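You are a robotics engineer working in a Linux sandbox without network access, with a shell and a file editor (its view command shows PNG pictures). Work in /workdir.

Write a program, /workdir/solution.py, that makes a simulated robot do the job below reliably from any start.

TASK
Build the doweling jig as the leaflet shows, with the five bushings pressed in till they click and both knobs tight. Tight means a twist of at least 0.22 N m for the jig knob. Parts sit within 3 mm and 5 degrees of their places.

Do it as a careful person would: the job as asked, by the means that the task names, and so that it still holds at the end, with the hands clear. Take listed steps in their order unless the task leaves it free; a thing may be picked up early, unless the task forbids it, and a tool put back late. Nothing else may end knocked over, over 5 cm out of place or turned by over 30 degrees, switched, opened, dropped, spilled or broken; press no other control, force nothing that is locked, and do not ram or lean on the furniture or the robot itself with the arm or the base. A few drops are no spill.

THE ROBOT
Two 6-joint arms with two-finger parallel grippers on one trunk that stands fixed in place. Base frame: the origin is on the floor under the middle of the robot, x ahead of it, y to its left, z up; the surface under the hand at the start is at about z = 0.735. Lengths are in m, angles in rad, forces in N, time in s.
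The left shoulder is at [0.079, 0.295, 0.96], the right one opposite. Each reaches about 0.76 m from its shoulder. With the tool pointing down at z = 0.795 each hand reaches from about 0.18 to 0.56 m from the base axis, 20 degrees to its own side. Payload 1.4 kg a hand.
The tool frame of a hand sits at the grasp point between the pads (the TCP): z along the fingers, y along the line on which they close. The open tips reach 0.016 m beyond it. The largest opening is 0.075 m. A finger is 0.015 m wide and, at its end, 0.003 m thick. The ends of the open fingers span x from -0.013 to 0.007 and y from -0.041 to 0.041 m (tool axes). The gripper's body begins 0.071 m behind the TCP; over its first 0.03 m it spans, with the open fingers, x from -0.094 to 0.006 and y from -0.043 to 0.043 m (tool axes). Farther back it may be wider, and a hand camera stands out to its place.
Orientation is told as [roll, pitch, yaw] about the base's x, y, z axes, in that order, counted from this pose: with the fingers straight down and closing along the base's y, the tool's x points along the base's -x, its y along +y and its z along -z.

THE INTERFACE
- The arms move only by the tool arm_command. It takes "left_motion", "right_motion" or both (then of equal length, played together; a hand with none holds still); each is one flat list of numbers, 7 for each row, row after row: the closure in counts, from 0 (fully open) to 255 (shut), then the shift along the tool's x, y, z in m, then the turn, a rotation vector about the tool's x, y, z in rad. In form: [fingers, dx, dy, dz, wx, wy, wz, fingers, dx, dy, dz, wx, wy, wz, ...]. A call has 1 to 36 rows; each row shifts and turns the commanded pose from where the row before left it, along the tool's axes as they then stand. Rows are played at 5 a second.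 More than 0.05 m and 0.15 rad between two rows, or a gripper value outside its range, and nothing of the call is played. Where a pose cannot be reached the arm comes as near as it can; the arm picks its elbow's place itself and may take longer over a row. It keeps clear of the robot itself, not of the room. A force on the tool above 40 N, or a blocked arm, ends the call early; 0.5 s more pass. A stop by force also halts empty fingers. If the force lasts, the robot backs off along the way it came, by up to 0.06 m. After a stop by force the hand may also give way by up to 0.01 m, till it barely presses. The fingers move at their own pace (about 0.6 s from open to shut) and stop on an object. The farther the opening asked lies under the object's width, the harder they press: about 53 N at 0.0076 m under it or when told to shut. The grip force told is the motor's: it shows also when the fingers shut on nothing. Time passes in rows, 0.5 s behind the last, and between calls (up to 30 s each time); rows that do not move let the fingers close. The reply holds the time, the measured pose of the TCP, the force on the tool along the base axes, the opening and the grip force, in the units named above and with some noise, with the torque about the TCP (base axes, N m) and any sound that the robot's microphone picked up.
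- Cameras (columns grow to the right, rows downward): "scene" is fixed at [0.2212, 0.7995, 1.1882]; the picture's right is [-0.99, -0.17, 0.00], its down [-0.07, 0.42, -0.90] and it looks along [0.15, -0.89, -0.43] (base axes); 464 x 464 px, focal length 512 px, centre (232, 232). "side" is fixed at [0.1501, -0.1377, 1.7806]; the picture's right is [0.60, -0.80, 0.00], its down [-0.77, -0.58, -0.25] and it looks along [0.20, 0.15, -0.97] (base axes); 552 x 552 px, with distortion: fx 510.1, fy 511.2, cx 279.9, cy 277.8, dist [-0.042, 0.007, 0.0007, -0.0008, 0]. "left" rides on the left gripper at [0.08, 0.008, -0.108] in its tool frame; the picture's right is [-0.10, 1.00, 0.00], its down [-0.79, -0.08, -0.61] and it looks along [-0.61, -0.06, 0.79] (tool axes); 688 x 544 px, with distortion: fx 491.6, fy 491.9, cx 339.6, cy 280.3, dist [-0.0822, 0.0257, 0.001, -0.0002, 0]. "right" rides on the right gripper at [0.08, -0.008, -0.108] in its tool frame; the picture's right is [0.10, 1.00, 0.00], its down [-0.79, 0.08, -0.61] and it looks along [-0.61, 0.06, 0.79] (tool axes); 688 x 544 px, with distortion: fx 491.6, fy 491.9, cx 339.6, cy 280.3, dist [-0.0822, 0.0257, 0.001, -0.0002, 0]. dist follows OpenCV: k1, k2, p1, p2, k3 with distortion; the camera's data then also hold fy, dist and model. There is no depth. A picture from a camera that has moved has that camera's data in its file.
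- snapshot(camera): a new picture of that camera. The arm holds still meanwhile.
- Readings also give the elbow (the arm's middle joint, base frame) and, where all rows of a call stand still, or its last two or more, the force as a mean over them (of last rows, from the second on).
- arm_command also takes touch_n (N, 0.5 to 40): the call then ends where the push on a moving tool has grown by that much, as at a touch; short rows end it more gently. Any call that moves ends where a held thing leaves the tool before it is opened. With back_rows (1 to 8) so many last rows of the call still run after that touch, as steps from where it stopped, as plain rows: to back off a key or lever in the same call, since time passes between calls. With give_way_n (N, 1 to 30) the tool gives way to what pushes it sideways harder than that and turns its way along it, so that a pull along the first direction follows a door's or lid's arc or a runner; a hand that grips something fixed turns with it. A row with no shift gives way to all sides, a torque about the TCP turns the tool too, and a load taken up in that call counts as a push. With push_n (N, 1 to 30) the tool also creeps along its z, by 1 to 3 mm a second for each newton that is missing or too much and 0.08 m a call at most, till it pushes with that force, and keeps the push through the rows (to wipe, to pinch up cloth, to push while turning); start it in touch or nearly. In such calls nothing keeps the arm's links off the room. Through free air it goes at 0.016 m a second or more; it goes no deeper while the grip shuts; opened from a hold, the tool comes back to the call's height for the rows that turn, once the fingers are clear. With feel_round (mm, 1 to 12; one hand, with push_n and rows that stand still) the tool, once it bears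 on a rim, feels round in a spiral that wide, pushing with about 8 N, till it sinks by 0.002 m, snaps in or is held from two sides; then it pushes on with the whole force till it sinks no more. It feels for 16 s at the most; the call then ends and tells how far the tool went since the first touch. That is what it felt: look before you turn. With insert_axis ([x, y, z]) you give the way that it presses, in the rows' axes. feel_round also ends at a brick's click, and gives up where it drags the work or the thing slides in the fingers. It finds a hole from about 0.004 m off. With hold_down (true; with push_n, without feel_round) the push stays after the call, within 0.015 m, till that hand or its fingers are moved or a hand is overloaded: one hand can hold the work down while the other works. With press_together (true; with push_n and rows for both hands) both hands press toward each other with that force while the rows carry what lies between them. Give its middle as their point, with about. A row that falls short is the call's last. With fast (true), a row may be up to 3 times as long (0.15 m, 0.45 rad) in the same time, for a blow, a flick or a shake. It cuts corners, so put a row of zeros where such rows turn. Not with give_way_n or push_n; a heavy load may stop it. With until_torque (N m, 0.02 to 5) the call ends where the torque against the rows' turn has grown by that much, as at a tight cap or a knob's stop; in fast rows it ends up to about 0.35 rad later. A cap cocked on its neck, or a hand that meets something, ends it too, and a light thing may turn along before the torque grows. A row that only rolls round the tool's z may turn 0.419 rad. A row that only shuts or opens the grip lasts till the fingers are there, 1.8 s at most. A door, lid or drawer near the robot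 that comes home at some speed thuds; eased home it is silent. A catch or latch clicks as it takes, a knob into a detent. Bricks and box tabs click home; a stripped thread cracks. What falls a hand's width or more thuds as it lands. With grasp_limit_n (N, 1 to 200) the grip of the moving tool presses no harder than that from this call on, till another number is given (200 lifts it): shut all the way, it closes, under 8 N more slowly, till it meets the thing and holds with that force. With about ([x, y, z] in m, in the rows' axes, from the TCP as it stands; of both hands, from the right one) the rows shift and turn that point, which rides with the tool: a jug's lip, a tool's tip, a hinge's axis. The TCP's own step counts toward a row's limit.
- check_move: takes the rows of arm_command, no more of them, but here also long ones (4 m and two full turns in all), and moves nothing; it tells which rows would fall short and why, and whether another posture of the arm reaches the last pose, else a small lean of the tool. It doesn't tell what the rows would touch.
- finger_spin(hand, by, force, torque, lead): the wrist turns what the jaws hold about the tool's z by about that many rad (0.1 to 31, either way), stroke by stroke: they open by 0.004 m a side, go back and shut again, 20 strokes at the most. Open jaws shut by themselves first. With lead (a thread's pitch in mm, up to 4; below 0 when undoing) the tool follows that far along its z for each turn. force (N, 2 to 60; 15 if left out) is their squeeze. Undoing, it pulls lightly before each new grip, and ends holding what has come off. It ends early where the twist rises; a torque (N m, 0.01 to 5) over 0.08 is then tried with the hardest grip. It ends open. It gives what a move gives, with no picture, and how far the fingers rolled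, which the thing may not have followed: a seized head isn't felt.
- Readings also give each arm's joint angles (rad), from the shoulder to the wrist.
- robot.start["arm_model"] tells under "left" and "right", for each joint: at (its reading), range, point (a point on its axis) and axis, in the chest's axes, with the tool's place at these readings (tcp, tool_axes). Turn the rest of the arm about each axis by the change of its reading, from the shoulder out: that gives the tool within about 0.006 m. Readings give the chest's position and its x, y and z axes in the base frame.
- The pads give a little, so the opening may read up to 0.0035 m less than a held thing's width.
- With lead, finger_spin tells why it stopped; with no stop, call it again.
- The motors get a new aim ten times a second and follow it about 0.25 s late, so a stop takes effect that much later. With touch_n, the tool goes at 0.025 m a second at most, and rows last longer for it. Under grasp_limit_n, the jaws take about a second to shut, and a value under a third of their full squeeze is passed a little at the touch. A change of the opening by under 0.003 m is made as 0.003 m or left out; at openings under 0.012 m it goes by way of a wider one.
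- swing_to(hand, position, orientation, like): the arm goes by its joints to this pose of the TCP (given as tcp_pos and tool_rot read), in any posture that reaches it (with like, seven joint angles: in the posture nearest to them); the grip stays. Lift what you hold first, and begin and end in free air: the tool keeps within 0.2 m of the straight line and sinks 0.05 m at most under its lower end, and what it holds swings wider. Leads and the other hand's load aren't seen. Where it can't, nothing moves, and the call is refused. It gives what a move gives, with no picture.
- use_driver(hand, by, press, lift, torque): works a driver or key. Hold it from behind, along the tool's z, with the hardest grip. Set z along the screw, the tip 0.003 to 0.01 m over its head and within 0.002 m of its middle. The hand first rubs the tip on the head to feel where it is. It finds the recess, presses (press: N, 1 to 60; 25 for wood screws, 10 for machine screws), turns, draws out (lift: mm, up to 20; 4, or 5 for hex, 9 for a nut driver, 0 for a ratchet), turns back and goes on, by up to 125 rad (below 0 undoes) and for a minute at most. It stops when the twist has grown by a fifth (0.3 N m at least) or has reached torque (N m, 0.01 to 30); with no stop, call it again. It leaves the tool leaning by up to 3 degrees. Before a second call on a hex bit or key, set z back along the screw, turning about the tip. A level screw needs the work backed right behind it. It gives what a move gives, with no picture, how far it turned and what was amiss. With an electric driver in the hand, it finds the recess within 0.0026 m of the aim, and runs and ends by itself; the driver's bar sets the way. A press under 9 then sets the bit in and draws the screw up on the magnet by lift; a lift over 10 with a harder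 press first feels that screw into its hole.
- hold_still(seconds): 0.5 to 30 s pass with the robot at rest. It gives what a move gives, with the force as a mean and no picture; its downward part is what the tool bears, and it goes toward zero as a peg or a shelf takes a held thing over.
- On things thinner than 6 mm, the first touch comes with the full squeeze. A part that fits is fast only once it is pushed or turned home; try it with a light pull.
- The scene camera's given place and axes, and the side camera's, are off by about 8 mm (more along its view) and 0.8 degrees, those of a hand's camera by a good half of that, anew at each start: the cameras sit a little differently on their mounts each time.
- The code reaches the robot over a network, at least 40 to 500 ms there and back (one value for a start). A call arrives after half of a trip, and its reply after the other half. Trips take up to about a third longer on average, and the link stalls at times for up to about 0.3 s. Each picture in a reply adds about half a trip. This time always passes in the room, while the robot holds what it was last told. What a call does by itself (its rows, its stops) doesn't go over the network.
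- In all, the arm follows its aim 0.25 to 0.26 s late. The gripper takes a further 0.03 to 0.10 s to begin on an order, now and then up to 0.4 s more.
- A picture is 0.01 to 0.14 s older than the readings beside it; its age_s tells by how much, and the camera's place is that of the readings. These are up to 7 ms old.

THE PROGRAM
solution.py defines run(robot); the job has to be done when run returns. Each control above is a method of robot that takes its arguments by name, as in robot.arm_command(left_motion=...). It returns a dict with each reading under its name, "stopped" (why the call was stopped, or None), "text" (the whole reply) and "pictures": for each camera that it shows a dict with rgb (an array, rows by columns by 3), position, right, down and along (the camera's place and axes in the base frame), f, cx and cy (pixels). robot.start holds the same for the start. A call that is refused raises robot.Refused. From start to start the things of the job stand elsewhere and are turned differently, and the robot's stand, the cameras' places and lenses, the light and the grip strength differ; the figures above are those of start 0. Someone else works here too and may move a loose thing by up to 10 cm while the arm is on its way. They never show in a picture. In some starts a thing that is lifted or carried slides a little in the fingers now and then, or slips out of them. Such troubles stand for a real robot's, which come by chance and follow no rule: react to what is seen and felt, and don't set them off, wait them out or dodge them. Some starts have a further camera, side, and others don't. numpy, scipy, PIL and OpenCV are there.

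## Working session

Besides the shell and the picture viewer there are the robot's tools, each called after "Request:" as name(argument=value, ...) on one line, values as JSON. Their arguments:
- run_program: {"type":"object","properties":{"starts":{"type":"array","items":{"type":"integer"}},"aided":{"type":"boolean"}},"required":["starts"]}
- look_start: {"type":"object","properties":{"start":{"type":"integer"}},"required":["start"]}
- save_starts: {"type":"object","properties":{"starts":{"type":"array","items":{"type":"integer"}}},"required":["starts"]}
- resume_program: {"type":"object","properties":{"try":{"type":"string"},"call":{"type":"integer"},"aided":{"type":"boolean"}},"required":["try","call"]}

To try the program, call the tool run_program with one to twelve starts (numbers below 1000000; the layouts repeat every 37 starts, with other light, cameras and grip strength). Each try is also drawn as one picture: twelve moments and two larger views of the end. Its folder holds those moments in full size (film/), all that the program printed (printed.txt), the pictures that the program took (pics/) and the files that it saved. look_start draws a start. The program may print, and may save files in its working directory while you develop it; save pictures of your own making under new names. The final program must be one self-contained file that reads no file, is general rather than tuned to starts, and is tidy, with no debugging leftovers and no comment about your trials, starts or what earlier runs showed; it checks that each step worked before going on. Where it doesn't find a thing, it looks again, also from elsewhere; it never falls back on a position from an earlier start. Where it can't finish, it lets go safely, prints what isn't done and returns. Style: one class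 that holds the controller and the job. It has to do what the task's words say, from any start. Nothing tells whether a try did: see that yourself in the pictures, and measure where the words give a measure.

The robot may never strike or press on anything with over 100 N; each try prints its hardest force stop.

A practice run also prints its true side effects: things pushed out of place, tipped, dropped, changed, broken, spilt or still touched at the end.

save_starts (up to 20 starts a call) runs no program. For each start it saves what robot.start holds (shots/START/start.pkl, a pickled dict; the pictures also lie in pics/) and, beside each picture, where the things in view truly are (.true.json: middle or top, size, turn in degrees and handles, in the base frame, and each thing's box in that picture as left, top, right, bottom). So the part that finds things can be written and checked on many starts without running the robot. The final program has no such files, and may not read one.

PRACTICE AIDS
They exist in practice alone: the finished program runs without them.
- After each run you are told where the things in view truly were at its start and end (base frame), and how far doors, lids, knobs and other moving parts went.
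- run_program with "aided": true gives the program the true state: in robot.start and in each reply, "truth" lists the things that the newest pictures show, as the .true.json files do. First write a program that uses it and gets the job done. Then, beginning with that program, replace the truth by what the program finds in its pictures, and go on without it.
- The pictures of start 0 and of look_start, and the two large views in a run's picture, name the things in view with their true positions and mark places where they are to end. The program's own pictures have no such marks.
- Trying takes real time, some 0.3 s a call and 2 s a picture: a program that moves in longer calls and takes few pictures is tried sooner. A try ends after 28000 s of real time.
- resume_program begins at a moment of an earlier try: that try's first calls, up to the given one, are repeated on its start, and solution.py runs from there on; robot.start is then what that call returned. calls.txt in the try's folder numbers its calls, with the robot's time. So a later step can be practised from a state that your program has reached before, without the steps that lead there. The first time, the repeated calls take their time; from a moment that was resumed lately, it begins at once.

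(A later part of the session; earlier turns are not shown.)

```bash
cd /workdir; cat dev/c_parts.py
```

```text
# ---------------------------------------------------------------- the jig and the gripper

BED_TOP, BAR_TOP, STUD_TOP, STUD_X, STUD_Y = 32, 92, 109, 110, -7.5
HEAD, SHANK = 10, 17
PEGS = (-55, 28.5), (55, 28.5), (-70, -1.5), (-70, -27.5)
BAR_HOLES = (-110, 9.1), (-62, 11.4), (-33, 14.4), (0, 17.4), (33, 14.4), (62, 11.4), (110, 9.1)


def bushing(head, shank, bore):
    return [drum(head, 0, HEAD - 0.7, rims=(True, False)), drum(shank, 1.5 - SHANK, 0, rims=(False, True)),
            drum(shank - 1.6, -SHANK, 0.5 - SHANK, rims=(True, False)), drum(head - 1.4, HEAD - 0.7, HEAD, rims=(False, True)),
            ring(bore + 1.4, HEAD), ring(bore, -SHANK, facing=-1)]


SHAPES = {
    "bed": [block(279.2, 109.1, 4.3, BED_TOP - 0.3)]
    + [drum(7.8, *span, x, STUD_Y) for x in (-STUD_X, STUD_X) for span in ((BED_TOP, BAR_TOP), (BAR_TOP, STUD_TOP))]
    + [drum(8, BED_TOP, BED_TOP + 10, x, y, rims=(True, False)) for x, y in PEGS],
    "holder": [block(124, 84, 0, 26)],
    "leaflet": [block(100, 450, 0, 305)],
    "bar": [block(259.8, 37.9, 0, 19.9)] + [ring(bore, z, x, facing=side) for z, side in ((20, 1), (0, -1)) for x, bore in BAR_HOLES],
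    "fence": [block(169.7, 19.8, 0, 31.9)] + [ring(8.5, 0, x, facing=-1) for x in (-55, 55)],
    "stop": [block(47.8, 21.8, 0, 27.8)] + [ring(8.5, 0, x, facing=-1) for x in (-13, 13)],
    "spacer": [drum(29.9, 0, 39.9), ring(8.9, 39.9), ring(8.9, 0, facing=-1)],
    "washer": [drum(25.9, 0, 8), ring(8.7, 8), ring(8.7, 0, facing=-1)],
    "knob": [drum(35.2, 13.3, 25.6, lobes=2.75), drum(21.5, 0, 13.3)],
    "small bushing": bushing(16.9, 10.8, 6.2),
    "medium bushing": bushing(19.9, 13.8, 8.2),
    "large bushing": bushing(22.9, 16.8, 10.2),
}

RADIUS = {kind: np.linalg.norm(points_on(shape), axis=1).max() for kind, shape in SHAPES.items()}
HEADS = {"small bushing": 17, "medium bushing": 20, "large bushing": 23}
FOOTPRINTS = {"bar": (0.262, 0.04), "holder": (0.126, 0.086), "fence": (0.172, 0.026)}
# The ranges of each kind's lightness, redness and yellowness against the bench.
COLOURS = {
    "bar": (0.1, 0.7, -0.08, 0.1, -0.05, 0.2), "holder": (0, 0.5, -0.05, 0.25, 0.15, 0.45),
    "fence": (-1.2, -0.25, 0.15, 0.45, 0.1, 0.4), "stop": (-0.9, -0.05, 0.4, 0.8, 0.1, 0.4),
    "spacer": (-0.55, 0.05, 0.17, 0.45, 0.42, 0.9), "washer": (-0.4, 0.7, -0.06, 0.07, -0.06, 0.1),
    "knob": (-1.3, -0.15, -0.05, 0.1, -0.05, 0.13), "small bushing": (-0.8, 0.3, 0.05, 0.33, 0.2, 1.5),
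    "medium bushing": (-0.45, 0.6, -0.05, 0.08, -0.05, 0.12), "large bushing": (-1.8, -0.6, -0.08, 0.08, -0.13, 0.06),
}
# What tells a block's top from its bottom (mm): the ticks on the bar, and the peg holes under the fence and the stop.
MARKS = {"bar": [(x, y, 20) for x in (-62, -33, 0, 33, 62) for y in (-16, 16)],
         "fence": [(-55, 0, 0), (55, 0, 0)], "stop": [(-13, 0, 0), (13, 0, 0)]}
PLINTH = [block(360, 860, 792, 857)]

# A finger in the tool's frame (mm): for each z, how far its back lies outside of its pad, and the x of its heel.
FINGER_Z = np.array([-56, -50, -30, -13, 0, 5, 10, 16])
FINGER_BACK = np.array([22, 21.74, 13.45, 6.4, 4.09, 3.26, 2.42, 0.38])
FINGER_HEEL = np.array([-70, -64, -45.56, -30.1, -19.8, -15.94, -11.1, -5.35])
FINGER_FRONT, FINGER_TIP = 7, 16
OPEN = 0.075


def finger_corners(width, side):
    y = side * (width / 2 / MM + np.r_[FINGER_BACK, 0 * FINGER_Z, 0 * FINGER_Z])
    return np.c_[np.r_[np.full(2 * len(FINGER_Z), FINGER_FRONT), FINGER_HEEL], y, np.tile(FINGER_Z, 3)] * MM


def finger_edges(width):
    """Points and tangents of the edges of the open fingers that the hand's camera sees."""
    back, heel = np.linspace(13, -48, 30), np.linspace(15, -28, 22)
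    lines = [np.c_[FINGER_FRONT + 0 * back, np.interp(back, FINGER_Z, FINGER_BACK), back],
             np.c_[np.interp(heel, FINGER_Z, FINGER_HEEL), np.interp(heel, [-30, -10, 5], [1.58, 0.32, 0]), heel],
             np.linspace((4, 0, FINGER_TIP), (-5, 0, FINGER_TIP), 6)]
    lines = [(line * MM + (0, width / 2, 0)) * (1, side, 1) for line in lines for side in (-1, 1)]
    return np.vstack(lines), np.vstack([np.gradient(line, axis=0) for line in lines])


def gripper_points(width):
    """Points on the hand in the tool's frame, and the room that each of them needs."""
    z = np.array([16, 11, 5, -3, -12, -22, -33, -45, -56])
    back, heel = np.interp(z, FINGER_Z, FINGER_BACK), np.interp(z, FINGER_Z, FINGER_HEEL)
    finger = np.vstack([np.c_[FINGER_FRONT + share * (heel - FINGER_FRONT), width / 2 / MM + out * back, z]
                        for share, out in ((0, 0), (0, 1), (0.33, 0.8), (0.67, 0.6), (1, 0.2))])
    finger = np.vstack([finger, [(x, width / 2 / MM + out, -63) for x in (-94, -78) for out in (4, 22)]])
    palm = [(x, y, -71) for x in np.linspace(-82, 7, 6) for y in np.linspace(-43, 43, 6)]
    sides = [(x, y, -95) for x in (-82, -38, 7) for y in (-43, 43)] + [(-82, 0, -112), (20, 0, -122), (45, 0, -122)]
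    camera = [(x, y, z) for x, z in ((70, -115), (90, -101), (104, -120), (85, -134)) for y in (-20, 0, 20)]
    wrist = [(-44 + r * np.cos(a), r * np.sin(a), z) for a in np.arange(8) * np.pi / 4 for r, z in ((30, -135), (80, -195))]
    groups = finger, finger * (1, -1, 1), palm, sides, camera, wrist
    slack = 2 * [np.interp(finger[:, 2], (-56, -12, 16), (7, 3, 1.5))] + [np.full(len(group), 10) for group in groups[2:]]
    return np.vstack(groups) * MM, np.concatenate(slack) * MM


def grips(width, height, pad, floor, turns=(0, 180), leans=range(-50, 36, 5), offsets=(0,), rolls=(0,), least=-3):
    """Ways to hold a part (mm and degrees), as the tool's pose in the part's frame: the pad's point (x, z) lies
    at this height on the part's axis, or higher if the fingertips would be below the floor. A block may be taken with
    the hand rolled about its length; it then tips into line with the pads as they close. In a good grip the
    opening reads at least so much less than the width."""
    hold, take, opening, cost = [], [], [], []
    for turn, lean, offset, roll in product(turns, leans, offsets, rolls):
        axes = rot_z(turn * DEG) @ rot_y(lean * DEG) @ DOWN
        at = (offset, 0, height) - axes @ (pad[0], 0, pad[1])
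        tips = min(axes[2] @ (x, 0, FINGER_TIP) for x in (FINGER_FRONT, FINGER_HEEL[-1]))
        at[2], middle = max(at[2], floor + abs(roll) / 4 - tips), pose((0, 0, height * MM))
        opening.append(((width + 2 * (height - at[2] - tips) * np.sin(abs(roll) * DEG)) * MM + 2 * GAP) / np.cos(roll * DEG))
        hold.append(pose(at * MM, axes))
        take.append(middle @ pose(axes=rot_x(roll * DEG)) @ inverse(middle) @ hold[-1])
        cost.append((offset / 100)**2 + abs(roll) / 8)
    return Record(width=np.full(len(hold), width * MM), least=np.full(len(hold), least * MM), firm=np.full(len(hold), True),
                  hold=np.array(hold), take=np.array(take), opening=np.array(opening), cost=np.array(cost))


def showing_ends(grip, half, top):
    """Makes those grips on a long part dear in which the hand's camera sees neither of its ends."""
    sights = np.array([local(hold, np.array([(-half, 0, top), (half, 0, top)]) * MM) for hold in grip.hold]) - (0.08, 0, -0.108)
    grip.cost += np.clip((abs(np.arctan2(-sights[..., 0], sights[..., 2]) / DEG - 30).min(1) - 13) / 3, 0, 2.5)
    return grip


def rest(grip, height=0, tip=0, centre=0, step=360, period=360, spin=0):
    """A way to lie on the bench, spun about the own z and tipped about y: its frame, the turns about the vertical that
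    look different, and its grips. A tipped part keeps the grips that come from above, raised as the bench demands."""
    frame = pose((-centre * MM, 0, TABLE + height * MM), rot_y(tip * DEG) @ rot_z(spin * DEG))
    if tip:
        tools = frame @ grip.hold
        tips = np.array([(x * MM, side * (grip.opening[0] / 2 + MM), FINGER_TIP * MM)
                         for x in (FINGER_FRONT, FINGER_HEEL[-1]) for side in (-1, 1)])
        lift = np.maximum(TABLE + MM - tools[:, 2, 3] - (tools[:, 2, :3] @ tips.T).min(1), 0)
        back = lift * -tools[:, 2, 2]
        grip.hold[:, :3, 3] += lift[:, None] * frame[2, :3]
        grip.take, grip.cost = grip.hold, 3 * abs(tools[:, 2, 1]) + lift / (1.2 * MM)
        kept = (back < 2.3 * MM) & (lift < 4 * MM) & (tools[:, 2, 2] < -0.35) & (abs(tools[:, 2, 1]) < 0.55)
        grip = Record(**{name: values[kept] for name, values in vars(grip).items()})
    return Record(frame=frame, turns=wrap(np.arange(0, period, step), period) * DEG, grip=grip)


def upside_down(width, height, top, turns, period):
    """On its head. The hand cannot turn the part quite onto its side; it is let go short of that, and tips over."""
    leans, alike = np.array([-50, -45, -40, -35, 35, 40]), [wrap(turn - side, period) + side for side in (0, 180) for turn in turns]
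    way = rest(grips(width, height, (0.5, 12), -99, np.tile(turns, 2), 180 + leans), top, 180, 0, 12, period)
    way.grip.hold = grips(width, height, (0.5, 12), -99, alike, 180 + 1.5 * leans).hold
    return way


def block_rests(kind, upright):
    """Upright, on its end, on either side and upside down. A toppled block is taken near an end, and turned over by
    way of standing on its other end."""
    size, ways = (SHAPES[kind][0].high - SHAPES[kind][0].low) / MM, [upright]
    for axes in rot_y(-np.pi / 2), rot_x(np.pi / 2), rot_x(-np.pi / 2), rot_x(np.pi):
        length, width, height = abs(axes) @ size
        frame = pose(height / 2 * MM * UP, axes) @ pose(-size[2] / 2 * MM * UP)
        grip = grips(width, height - 10, (-2, 7), 2.5, leans=range(-60, 61, 10), offsets=(10 - length / 2, length / 2 - 10))
        grip.take = inverse(frame) @ grip.take
        grip.hold = np.array([pose(axes=rot_z(np.pi * (take[0, 3] < 0))) @ take for take in grip.take])
        ways.append(Record(frame=shifted(frame, TABLE * UP), turns=upright.turns, grip=grip))
    return ways


def bushing_rests(head):
    """On its side, on its shank and on its head. On its side it is taken square across the head or, only to move it,
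    by the shank, askew or from end to end."""
    side = rest(grips(head, 5, (0.5, 11.5), -9, ACROSS, ANY_LEAN, least=0.5), 0.491 * head, 79, -3.5, 15)
    others = [rest(grips(head - 6, -10, (0.5, 12), -99, ACROSS, ANY_LEAN), 0.491 * head, 79, -3.5).grip]
    for width, x, turns in (head + 3, 8.5, (15, 30, 150, 165)), (29, 0, (60, 75, 90, 105, 120)):
        others.append(grips(width, 5, (0.5, 12), 1.5, np.r_[turns, np.add(turns, 180)]))
        others[-1].hold = others[-1].take = inverse(side.frame) @ pose((x * MM, 0, TABLE)) @ others[-1].hold
    for loose in others:
        loose.cost, loose.firm = loose.cost + 1 + 4 * (loose is others[0]), ~loose.firm
        side.grip = Record(**{name: np.concatenate([values, getattr(loose, name)]) for name, values in vars(side.grip).items()})
    standing = rest(grips(head, 5, (0.5, 10), -9, ALL_ROUND, range(-55, 36, 5)), SHANK)
    return [side, standing, upside_down(head - 6, -8, HEAD, ALL_ROUND, 1)]


GAP, LET_GO, HOVER, SWEEP, PUSH = np.array([4, 3, 45, 2.5, 40]) * MM
DEAR, DETOUR = 4.0, 1.5
ALL_ROUND, ACROSS, LOBES = range(0, 360, 15), np.add.outer((0, 180), range(-30, 31, 10)).ravel(), range(18, 360, 36)
ANY_LEAN, ROLLS = range(-180, 180, 5), (0, -6, 6, -12, 12, -18, 18, -25, 25, -32, 32)
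# The ways in which each kind can rest, the usual one first.
RESTS = {
    "bar": block_rests("bar", rest(grips(38, 11, (-2, 8), 2.5, offsets=(0, -16, 16, -47, 47)), step=15, period=180)),
    "fence": block_rests("fence", rest(showing_ends(grips(20, 22, (-2, 6), 9, offsets=(0, -20, 20, -40, 40, -68, 68), rolls=ROLLS),
                                                    85, 32), step=15, period=180)),
    "stop": block_rests("stop", rest(grips(22, 19, (-2, 7), 8, rolls=ROLLS), step=12, period=180)),
    "spacer": [rest(grips(30, 27, (-2, 6), 12, ALL_ROUND)), rest(grips(30, 24, (-1, 9), -99, ACROSS, ANY_LEAN), 15, 90, 20, 15, 180)],
    "holder": [rest(None)],
    "washer": [rest(grips(26, 4, (0.5, 12), 1.5, ALL_ROUND))],
    "knob": [rest(grips(38, 20, (-1, 8), 8, LOBES), step=12, period=72),
             *(rest(grips(38, 20, (-1, 8), -99, LOBES, ANY_LEAN), height, tip, -15, 15, spin=spin)
               for height, tip in ((8.7, -54), (20, -90)) for spin in (0, 24, 48)),
             upside_down(21.5, 5, 25.6, LOBES, 72)],
    **{kind: bushing_rests(head) for kind, head in HEADS.items()},
}
RESTS["large bushing"].insert(0, RESTS["large bushing"].pop(1))
KNOB_HOLDS = grips(38, 20, (-1, 8), 8, (0,), range(-40, 31, 10)).hold
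PITCH, TIGHT, ARC_STEP = 1.25 * MM, 0.45, 6 * DEG
# The spread of a held part's pose in the tool's frame: as it was taken, after a slide, and after a long one.
HOLD_SPREADS = np.array([[0.8, 0.4, 0.8, 0.4, 0.5, 0.4], [3, 0.5, 3, 1, 8, 1], [6, 1, 6, 4, 20, 4]]) * np.repeat([MM, DEG], 3)


def laid_out(way, spot):
    """The frames of a thing that rests this way over a spot (x, y, height above the bench)."""
    return np.array([pose(spot, rot_z(turn)) @ way.frame for turn in way.turns])


def rest_of(part):
    return max(RESTS[part.kind], key=lambda way: way.frame[2, :3] @ part.frame[2, :3])


def leading_points(kind):
    """The points of a part that first meet its hole, pegs or studs."""
    if kind in ("bar", "fence", "stop"):
        return np.array([(0.75 * RADIUS[kind] * side, 0, 0) for side in (-1, 1)])
    return np.array([(0, 0, -SHANK * MM * (kind in HEADS))])


def facing(spot, yaws, leans):
    """Poses of the tool at a spot, for all these turns and leans (degrees)."""
    return np.array([pose(spot, rot_z(yaw * DEG) @ rot_y(lean * DEG) @ DOWN) for yaw, lean in product(yaws, leans)])


def poking(leans, rolls=(0,)):
    """Poses of the shut hand, so leaned and rolled (degrees), that have the fingertips' lowest point at the origin."""
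    tools = np.concatenate([facing((0, 0, 0), ALL_ROUND, leans) @ pose(axes=rot_x(roll * DEG)) for roll in rolls])
    corners = np.array([(x, 0, FINGER_TIP) for x in (FINGER_FRONT, FINGER_HEEL[-1])]) * MM
    lowest = np.exp(-tools[:, 2, :3] @ corners.T / MM)
    return tools @ np.array([pose(-tip) for tip in lowest @ corners / lowest.sum(1, keepdims=True)])


def new_seat(kind, x, y, z, entry, turns=ALL_ROUND, proud=0):
    """A part's place in the bed's frame (mm), from how far above it is guided, its equally good turns, and how much
    higher it rests till it is pressed or screwed home."""
    return Record(kind=kind, frames=np.array([pose(np.array([x, y, z]) * MM, rot_z(turn * DEG)) for turn in turns]),
                  entry=entry * MM, proud=proud * MM, part=None, frame=None, done=False)


def seats():
    """The places of the parts, in the order of the leaflet."""
    ends = -STUD_X, STUD_X
    return [new_seat("stop", -70, -14.5, BED_TOP, 14, (90, 270)), new_seat("fence", 0, 28.5, BED_TOP, 14, (0, 180)),
            *(new_seat("spacer", x, STUD_Y, BED_TOP, STUD_TOP - BED_TOP) for x in ends),
            new_seat("bar", 0, STUD_Y, BAR_TOP - 20, STUD_TOP - BAR_TOP + 20, (0, 180)),
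            *(new_seat(size + " bushing", x, STUD_Y, BAR_TOP, SHANK, proud=2) for size, x in
              (("small", -62), ("medium", -33), ("large", 0), ("medium", 33), ("small", 62))),
            *(new_seat("washer", x, STUD_Y, BAR_TOP, STUD_TOP - BAR_TOP) for x in ends),
            *(new_seat("knob", x, STUD_Y, BAR_TOP + 8, STUD_TOP - BAR_TOP - 8, range(0, 360, 12), 7) for x in ends)]


# Where the hands go to look over the bench: x, y, z, lean and turn.
LOOKOUTS = {
    "left": ((0.35, 0.33, 1.01, -0.35, -1.3), (0.4, 0.31, 0.98, 0.15, -1.3), (0.36, 0.19, 1.03, -0.3, -1.3),
             (0.36, 0.09, 1.01, -0.15, -1.2), (0.46, 0.08, 0.97, -0.25, 0.1), (0.45, 0.16, 0.99, 0.3, 1.6)),
    "right": ((0.42, -0.39, 0.98, -0.25, 1.3), (0.44, -0.29, 0.98, -0.15, 1.4), (0.42, -0.16, 1.0, 0.25, -1.6),
              (0.46, -0.27, 0.97, -0.05, -1.6), (0.39, -0.41, 0.97, 0.05, -1.7), (0.39, -0.39, 0.99, 0.25, -1.9)),
}
SURVEY_OFFSETS = (0, 0, 0), (-0.04, 0.04, 0.02), (-0.02, -0.05, 0.03), (0.03, 0.02, -0.02)
MIDDLE = np.array([0.46, -0.14, TABLE])
SURE, LIKELY, FAINT = 0.52, 0.42, 0.28
PLAIN, MARKED = 0.08, 0.2
```

```bash
cd /workdir; cat dev/i_act.py
```

```text
    # ------------------------------------------------------------ handling parts

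    def held_by(self, hand):
        return [part for part in self.parts if part.parent == hand]

    def refind(self, view, part):
        """Fits a part that should lie before the hand anew, if enough of it is in view. Raises a Mishap unless it lies about as was believed."""
        if self.visible_edges(view, part)[2] < 0.25:
            return
        self.parts.remove(part)
        view.unexplained = self.unexplained(view)
        way = rest_of(part)
        centre = place(part.frame, local(way.frame, TABLE * UP))
        turns = np.arange(-3, 4) * 2 * DEG if part.kind in FOOTPRINTS else way.turns
        found = self.identify([view], part.kind, [turned(part.frame, centre, turn) for turn in turns], 0.011)
        if found.score < FAINT:
            raise Lost(part, f"the {part.kind} is not where it was")
        self.parts.append(part)
        change = twist_between(part.frame, found.frame)
        part.frame = found.frame
        if part.kind in FOOTPRINTS:
            part.frame = part.frame @ pose((-change[:3] @ part.frame[:3, 0], 0, 0))
            if not self.fit_lengthwise(view, part):
                raise Lost(part, f"the {part.kind} does not end where it did")
        self.forget(part, on_bench(1.5 * MM, min(3 * DEG, MM / RADIUS[part.kind]) * (len(turns) > 1)))
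        if self.sight(view, part, 0.3) > 0.5 and self.turn_over(view, part):
            raise Mishap(f"the {part.kind} lies the other way up")
        if abs(change[5]) > 9 * DEG and part.kind != "knob":
            raise Mishap(f"the {part.kind} has turned")

    def pick(self, move):
        """Takes the part as planned and lifts it."""
        part, hand = move.part, move.hand

        def aim(back):
            tool = self.where(part) @ move.take
            return shifted(tool, back * (-tool[:3, 2] if move.aslant else UP))

        self.set_jaws(hand, move.opening + 0.014)
        self.go_to(hand, aim(HOVER))
        self.settle(hand, aim(0.03), 5 * MM, 6 * MM)
        self.shunned.append((hand, aim(0)))
        self.refind(self.look(hand), part)
        if self.margin(hand, aim(0)) < 0.005:
            raise Mishap(f"the {part.kind} is out of reach in this grip")
        self.set_jaws(hand, move.opening)
        if not (self.settle(hand, aim(0.025), 2 * MM, 5 * MM) and self.settle(hand, aim(0.008), MM, 3 * MM)
                and self.settle(hand, aim(0), MM, MM, step=3 * MM)):
            raise Mishap(f"the hand did not get to the {part.kind}")
        squeeze = move.width - self.work_jaws(hand, 0)
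        if not move.least < squeeze < 4.5 * MM:
            self.work_jaws(hand, move.opening)
            raise Lost(part, f"the fingers did not get the {part.kind} squarely")
        self.shunned.pop()
        self.carried, move.origin = move, part.frame
        nominal, tool = inverse(move.hold), self.tool(hand)
        move.grasp = shifted(nominal, (local(tool, part.frame[:3, 3]) - nominal[:3, 3]) * (1, 0, 1))
        part.parent, part.frame = hand, move.grasp
        self.forget(part, HOLD_SPREADS[0])
        self.steer(hand, [shifted(tool, 0.008 * UP + back * (-tool[:3, 2] if move.aslant else UP)) for back in (0, HOVER)], 0.025, rest=0)

    def push(self, part):
        """Pushes a part that no hand can take a little way along the bench, with the shut fingertips."""
        cost, hand, first, shift = self.plan_push(part)
        if np.isfinite(cost):
            first = shifted(first, -part.frame[:3, 3])
            self.set_jaws(hand, 0.035)
            self.go_to(hand, shifted(first, part.frame[:3, 3] + 0.035 * UP))
            self.work_jaws(hand, 0.035)
            self.refind(self.look(hand), part)
            self.work_jaws(hand, 0)
            first = shifted(first, part.frame[:3, 3])
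            self.shunned.append((hand, first))
            if self.settle(hand, shifted(first, 0.025 * UP), 2 * MM, 4 * MM) and self.settle(hand, first, 1.5 * MM, 1.5 * MM, step=5 * MM):
                self.steer(hand, [shifted(first, shift)], 3 * MM)
                part.frame = shifted(part.frame, 0.8 * shift)
        raise Lost(part, f"no hand could bring the {part.kind} from where it lay")

    def check_hold(self, move):
        """Looks at the held part; it counts as slid in the fingers if that explains the picture clearly better.
        Returns the view."""
        part, hand = move.part, move.hand
        if self.reading[hand + "_gripper_width"] < move.width - 6 * MM:
            raise Lost(part, f"the {part.kind} slipped out")
        view = self.look(hand)
        before, best = self.memory(), (-1,)
        for slid, spread in enumerate(HOLD_SPREADS):
            if best[0] < 0.8 - 0.06 * slid:
                self.recall(before)
                part.frame = move.grasp
                self.forget(part, spread + np.repeat([0, 0.2 * move.roll], 3))
                best = max(best, (max(self.sight(view, part, 0.4), 0.35) - 0.08 * slid, slid, self.memory()), key=lambda fit: fit[0])
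        self.recall(best[2])
        if part.kind in FOOTPRINTS:
            self.fit_lengthwise(view, part)
        if best[1]:
            move.grasp = part.frame
        return view

    def see_jig(self, view):
        """Corrects the place of the bed and of what stands on it, as this hand sees them."""
        self.loosen(self.bed, np.array([0.6 * MM, 0.6 * MM, 0, 0, 0, 0.3 * DEG]))
        if self.sight(view, self.bed, 0.7) < 0.7:
            doubt = self.doubt.copy()
            self.loosen(self.bed, np.array([6 * MM, 6 * MM, 0, 0, 0, 3 * DEG]))
            share = self.sight(view, self.bed, 0.6)
            if share < 0.6:
                self.doubt = doubt
            if share < 0.4 and len(self.visible_edges(view, self.bed)[0]) > 60:
                raise Lost(self.bed, "the bed is not where it was")
        for seat in self.seats:
            if seat.done and seat.kind in ("stop", "spacer", "bar"):
                self.sight(view, seat.part, 0.6)

    def look_past(self, move, view, tool):
        """Sees the jig from where, beside this pose, the held bar hides it least."""
        def shown(beside):
            supposed = Record(**{**vars(view), "joints": self.joints_for(move.hand, beside)})
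            return sum(len(self.visible_edges(supposed, seat.part)[0]) for seat in self.seats if seat.kind == "spacer")

        besides = [shifted(tool, self.bed.frame[:3, :3] @ (x, y, 0.015)) for x in (0, -0.04, 0.04, -0.08, 0.08) for y in (-0.05, 0.05)]
        besides = [beside for beside in besides if np.isfinite(self.rate(move.hand, beside[None], OPEN, move.part, 0))]
        if besides:
            self.steer(move.hand, [max(besides, key=shown)], 0.025, rest=2)
            self.see_jig(self.check_hold(move))
            self.steer(move.hand, [tool], 0.025)

    def feed(self, move, goal, entry, end, sweeps=5):
        """Lets the held part down toward its goal in short, soft steps. Where it catches, it is swept lightly across
        the spot, each time another way. Returns how far above and how far beside its goal it is left."""
        part, hand = move.part, move.hand
        ends, width = leading_points(part.kind) * (goal[2, 2] > 0.7), self.reading[hand + "_gripper_width"]
        idle = solve_joints(hand, self.command[hand]) - self.joints(hand)

        def aim(offset, force=0 * UP, turn=0.0):
            frame = twisted(goal, centre + np.r_[offset, 0, 0, turn])
            return chain(hand, self.loaded(hand, frame @ inverse(part.frame), place(frame, ends).mean(0), force) + idle)[0]

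        centre, depth, tried, stopped = np.zeros(6), np.inf, 0, None
        for left in range(70, -1, -1):
            offsets = place(self.where(part), ends) - place(goal, ends)
            height, aside = offsets[:, 2].max(), np.hypot(offsets[:, 0], offsets[:, 1]).max()
            caught, slid = height > depth + 3.5 * MM, abs(self.reading[hand + "_gripper_width"] - width) > MM
            if height < end or caught and (tried == sweeps or height < end + 2 * MM) or slid or stopped or not left:
                return height, aside
            if height < entry - 3 * MM:
                centre = (centre + np.r_[offsets[:, :2].mean(0), 0, 0, 0, twist_between(goal, self.where(part))[5]]) / 2
            if caught:
                way, turn = rot_z(1.95 * left)[:, 0], self.random.normal(0, 0.5 * MM / RADIUS[part.kind]) * (len(ends) > 1)
                push = (2.5 + 0.4 * tried * (height < entry - 3 * MM)) * -UP
                aims = 3 * [aim((height + 2.5 * MM) * UP - SWEEP * way, turn=turn)] + 2 * [aim(height * UP - SWEEP * way, push, turn)]
                aims += [aim(height * UP + share * SWEEP * way, push + 0.3 * norm(push) * way, turn) for share in np.linspace(-1, 1, 5)]
                depth, tried = height - 5 * MM, tried + 1
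            else:
                depth = max(min(depth, height) - (3 if height > entry - 2 * MM else 6) * MM, end - 4 * MM)
                aims, tried = [aim(depth * UP)], tried * (height > entry - 3 * MM)
            stopped = self.play({hand: self.rows(hand, aims, 0.03)})

    def let_go(self, move):
        self.relax(move.hand)
        self.carried = None
        self.work_jaws(move.hand, move.width + 2 * LET_GO)

    def rise(self, hand, height=0.03):
        self.steer(hand, [shifted(self.tool(hand), height * UP)], rest=0)

    def put_down(self, move, goal):
        """Sets the held part down on the bench; one that has slid too far to be set straight is left to tip over."""
        part, hand = move.part, move.hand

        def aim(above):
            if not self.allows(move, [goal @ inverse(part.frame)]):
                part.frame = inverse(move.hold)
            return shifted(goal, above * UP) @ inverse(part.frame)

        self.travel(hand, aim(0.03))
        self.check_hold(move)
        self.settle(hand, aim(0.008), 2 * MM, 3 * MM, place(part.frame, leading_points(part.kind)))
        self.feed(move, goal, 0.003, MM, 0)
        self.let_go(move)
        part.parent, part.frame = None, goal
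        self.forget(part, on_bench(3 * MM, 5 * DEG))
        self.rise(hand, HOVER)

    def seat_frame(self, seat, index):
        """Where the part belongs, in the bed's frame; a bushing's hole goes with the bar."""
        frame = seat.frames[index].copy()
        if seat.kind in HEADS:
            bar = next(part for part in self.parts if part.kind == "bar")
            frame[:2, 3] = place(bar.frame, (frame[0, 3] * np.sign(bar.frame[0, 0]), 0, 0))[:2]
        return frame

    def insert(self, move, seat):
        """Brings the held part over its seat and feeds it onto its pegs or stud, or into its hole."""
        part, hand = move.part, move.hand
        ends, end = leading_points(part.kind), seat.proud + (3 if part.kind in HEADS else 1.5) * MM
        enough = seat.entry - 5 * MM if part.kind in HEADS else end + 2.5 * MM

        def goal():
            return self.bed.frame @ self.seat_frame(seat, move.goal)

        def aim(above):
            return shifted(goal(), (seat.entry + above) * UP) @ inverse(part.frame)

        self.travel(hand, aim(0.022))
        for _ in range(5):
            self.settle(hand, aim(0.01), 3 * MM, 4 * MM)
            view = self.check_hold(move)
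            self.look_past(move, view, aim(0.01)) if part.kind == "bar" else self.see_jig(view)
            if not self.allows(move, [aim(0), aim(end - seat.entry)]):
                break
            self.settle(hand, aim(0.003), 1.2 * MM, 2 * MM, place(part.frame, ends))
            self.see_jig(self.check_hold(move))
            self.settle(hand, aim(0.002), 0.6 * MM, 1.5 * MM, place(part.frame, ends))
            height, aside = self.feed(move, goal(), seat.entry, end)
            if height < enough and aside < 4.5 * MM:
                return
            self.relax(hand)
            self.steer(hand, [aim(0.01)], 0.008)
            self.loosen(self.bed, np.array([2 * MM, 2 * MM, 0, 0, 0, DEG]))
        self.shunned.append((hand, aim(end - seat.entry)))
        raise Mishap(f"the {part.kind} would not go to its place")

    def suppose_seated(self, seat, raised=0.0):
        """From now on the seat's part counts as resting there unfastened, or as caught so much higher and askew."""
        part = seat.part
        part.parent, part.frame = self.bed, shifted(seat.frame, (seat.proud + raised) * UP)
        spread = (1.5, 1.5, 3, 5, 5, 0.2) if raised else (0.4, 0.4, 2, 0.05, 0.05, 20 if seat.kind == "knob" else 0.2)
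        self.forget(part, np.repeat([MM, DEG], 3) * spread)

    def is_seated(self, view, seat):
        """Whether the view shows the seat's part down in its place; a bushing only has to be in its hole."""
        self.see_jig(view)
        for raised in (0, 7 * MM)[:1 + (seat.kind in HEADS)]:
            self.suppose_seated(seat, raised)
            if self.sight(view, seat.part, 0.55) > 0.55:
                return seat.part.frame[2, 3] < seat.frame[2, 3] + seat.proud + (11 if seat.kind in HEADS else 3.5) * MM
        self.suppose_seated(seat)
        return False

    def leave_seated(self, move, seat):
        """Lets the part go, and sees that it stays at its seat."""
        hand = move.hand
        self.let_go(move)
        seat.part, seat.frame = move.part, self.seat_frame(seat, move.goal)
        self.suppose_seated(seat)
        if seat.kind == "knob":
            self.work_jaws(hand, 0.05)
        seen = self.is_seated(self.look(hand), seat)
        self.rise(hand, max(seat.entry + 0.012, 0.035))
        self.confirm(seat, seen)

    def confirm(self, seat, seen=False):
        """Makes sure, by more looks if need be, that the seat's part is there."""
        part = seat.part
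        for _ in range(3):
            for view in [] if seen else self.look_at(place(self.where(part), (0, 0, 0.01)), 0.08):
                seen = self.is_seated(view, seat)
                self.shunned.append((view.hand, self.tool(view.hand)))
        if not seen:
            seat.part = None
            raise Lost(part, f"the {part.kind} did not stay at its place")
        if not seat.proud:
            part.frame[2, 3] = seat.frame[2, 3]
            self.forget(part, np.repeat([MM, DEG], 3) * (0.4, 0.4, 0.1, 0.05, 0.02, 0.2))

    # ------------------------------------------------------------ pressing and screwing

    def lean_on(self, hand, tools, point, force, rest=2, **options):
        """Goes through these poses while pressing down on the point."""
        aims = [chain(hand, self.loaded(hand, tool, point, -force * UP))[0] for tool in tools]
        return self.play({hand: self.rows(hand, aims, 0.03)}, rest, **options)

    def press(self, seat):
        """Presses the bushing in with the shut fingertips, harder and harder, till it clicks."""
        part = seat.part

        def top():
            return place(self.where(part), (0, 0, HEAD * MM))

        tools = shifted(poking((0, -8, 8, -14, 14, -20, 20, -28, 28)), top())
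        options = [(cost + 4 * (1 + tool[2, 2]) + 0.3 * abs(solve_joints(hand, tool) - self.joints(hand)).max(), hand, index)
                   for hand in HANDS for index, (tool, cost) in enumerate(zip(tools, self.rate(hand, tools, 0, part, 0.03)))]
        for cost, hand, index in sorted(options):
            if np.isfinite(cost) and joint_margin(self.loaded(hand, tools[index], top(), -38 * UP)) > 0.02:
                break
        else:
            raise Mishap(f"no hand can press the {part.kind}")
        offset, tip = shifted(tools[index], -top()), local(tools[index], top())
        self.set_jaws(hand, 0.035)
        self.go_to(hand, shifted(offset, top() + 0.02 * UP))
        self.is_seated(self.look(hand), seat)
        self.set_jaws(hand, 0)
        self.play({hand: []}, rest=2)
        self.settle(hand, shifted(offset, top() + 0.005 * UP), MM, 2 * MM, [tip], 0.008)
        self.steer(hand, [shifted(offset, top() - 0.002 * UP)], 3 * MM)
        start = self.tool(hand)
        for force in (8, 16, 22, 27, 31, 35, 38) * int(place(start, tip)[2] < top()[2] + 6 * MM):
            stopped = self.lean_on(hand, [start], place(start, tip), force)
            if stopped or self.clicked() or norm((place(self.tool(hand), tip) - top())[:2]) > 7 * MM:
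                break
        self.play({hand: self.rows(hand, [self.as_read(hand, shifted(start, up * UP)) for up in (0, 0.025)], 0.03)}, rest=0)
        if not self.clicked():
            self.shunned.append((hand, start))
            self.confirm(seat)
            raise Mishap(f"the {part.kind} did not click")
        part.frame = seat.frame.copy()

    def clicked(self):
        return "snap" in self.heard or "click" in self.heard

    def free_arc(self, hand, part, tools):
        """For poses that follow each other around the knob: the costs along the arc from each, for half a turn."""
        costs = self.rate(hand, tools, 0.05, part, 0.01)
        return costs[..., (np.arange(tools.shape[-3])[:, None] + np.arange(31)) % tools.shape[-3]]

    def best_stroke(self, part):
        """The hand, its first pose in the knob's frame and the angle for the best way to turn the knob."""
        frame, best = pose(self.where(part)[:3, 3]), (0.0,)
        holds = np.array([pose(axes=rot_z(-step * ARC_STEP)) for step in range(60)]) @ KNOB_HOLDS[:, None]
        for hand in HANDS:
            costs = self.free_arc(hand, part, frame @ holds)
            worth = np.arange(31) / (1 + 0.5 * costs.cumsum(-1) / np.arange(1, 32) + 0.15 * np.maximum.accumulate(costs, -1))
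            lean, first, steps = np.unravel_index(worth.argmax(), worth.shape)
            if worth.max() > best[0]:
                best = worth.max(), hand, holds[lean, first], steps * ARC_STEP
        if not best[0]:
            raise Mishap("no hand can turn the knob")
        return best[1:]

    def stroke(self, hand, axis, angle, piece, force, limit):
        """Turns the gripped knob clockwise, piece by piece, pressing on it so that the bed stays put.
        Returns how far it went, and the twists that were felt; it stops at the limit."""
        start, twists, done = self.tool(hand), [], 0.0
        if force:
            self.lean_on(hand, [start], axis, force, rest=0)
        while done < angle - DEG and (not twists or twists[-1] < limit):
            angles = np.linspace(done, min(done + piece, angle), int(np.ceil(min(piece, angle - done) / (7.5 * DEG))) + 1)[1:]
            guard = {"until_torque": 0.2} if piece > 10 * DEG else {}
            stopped = self.lean_on(hand, [turned(start, axis, -a) for a in angles], axis, force, **guard)
            twists.append(limit if stopped else self.reading[hand + "_torque"][2])
            done = angles[-1]
        self.relax(hand)
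        return wrap(heading(start[:3, 1]) - heading(self.tool(hand)[:3, 1]) - np.pi / 2) + np.pi / 2, twists

    def start_knob(self, move, seat):
        """Gives the knob, still in the grip it came in, its first turn, and tries by a light pull whether the thread
        has taken; if not, it is set on anew."""
        part, hand = move.part, move.hand
        for left in range(2, -1, -1):
            axis = self.where(part)[:3, 3]
            costs = self.free_arc(hand, part, np.array([turned(self.tool(hand), axis, -step * ARC_STEP) for step in range(60)]))[0]
            self.stroke(hand, axis, np.isfinite(costs[1:].cumsum()).sum() * ARC_STEP, np.pi, 4, 0.3)
            if not left or self.holds_fast(hand):
                break
            self.rise(hand, 0.015)
            self.insert(move, seat)
        move.goal = np.argmax(seat.frames[:, :3, 0] @ self.bed.frame[:3, :3].T @ self.where(part)[:3, 0])

    def holds_fast(self, hand):
        """Whether what the hand grips withstands a light pull."""
        before = self.tool(hand)
        self.steer(hand, [shifted(before, 0.012 * UP)], 4 * MM)
        return self.tool(hand)[2, 3] < before[2, 3] + 4.5 * MM

    def see_knob(self, hand, part):
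        view = self.look(hand)
        self.see_jig(view)
        self.loosen(part, (0, 0, MM, 0, 0, 20 * DEG))
        return self.sight(view, part, 0.5)

    def screw_down(self, seat):
        """Runs the knob down its stud stroke by stroke, and tightens it."""
        part, seated = seat.part, seat.frames[0, 2, 3]
        hand, hold, angle = self.best_stroke(part)
        self.set_jaws(hand, 0.05)
        self.go_to(hand, shifted(hold, self.where(part)[:3, 3] + 0.025 * UP))
        self.see_knob(hand, part)
        drag, snug, total, tightenings = [0.03], False, 0.0, 0
        while total < 20 * np.pi and tightenings < 3:
            axis = self.where(part)[:3, 3]
            self.settle(hand, shifted(hold, axis), 2 * MM, 2 * MM)
            if self.work_jaws(hand, 0) < 0.033:
                self.work_jaws(hand, 0.05)
                self.rise(hand)
                raise Mishap("the fingers missed the knob")
            near, idle = part.frame[2, 3] < seated + 2.3 * MM, np.median(drag)
            if snug:
                went, twists = self.stroke(hand, axis, min(angle, 45 * DEG), 3 * DEG, 22, idle + TIGHT)
            else:
                went, twists = self.stroke(hand, axis, angle, 45 * DEG if near else np.pi, 12 * near, idle + 0.2)
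                drag += twists
            tight = snug and max(twists) > idle + (TIGHT if not tightenings else 0.7 * TIGHT)
            tightenings += snug and max(twists) > idle + 0.2
            snug, before, total = max(twists) >= idle + 0.2, total, total + max(went, 10 * DEG)
            part.frame = twisted(part.frame, np.array([0, 0, -PITCH * went / (2 * np.pi), 0, 0, -went]))
            part.frame[2, 3] = max(part.frame[2, 3], seated)
            self.work_jaws(hand, 0.05)
            if snug or total // (3 * np.pi) > before // (3 * np.pi):
                self.see_knob(hand, part)
            if tight:
                self.rise(hand)
                if part.frame[2, 3] > seated + 2.5 * MM:
                    raise Mishap("the knob jammed before it was down")
                return
            back = [shifted(turned(hold, np.zeros(3), -a), self.where(part)[:3, 3]) for a in np.linspace(went, 0, 2 + int(went / 0.3))[1:]]
            self.play({hand: self.rows(hand, [self.as_read(hand, tool) for tool in back], fast=True)}, fast=True)
        self.rise(hand)
        raise Mishap("the knob did not get tight")
```

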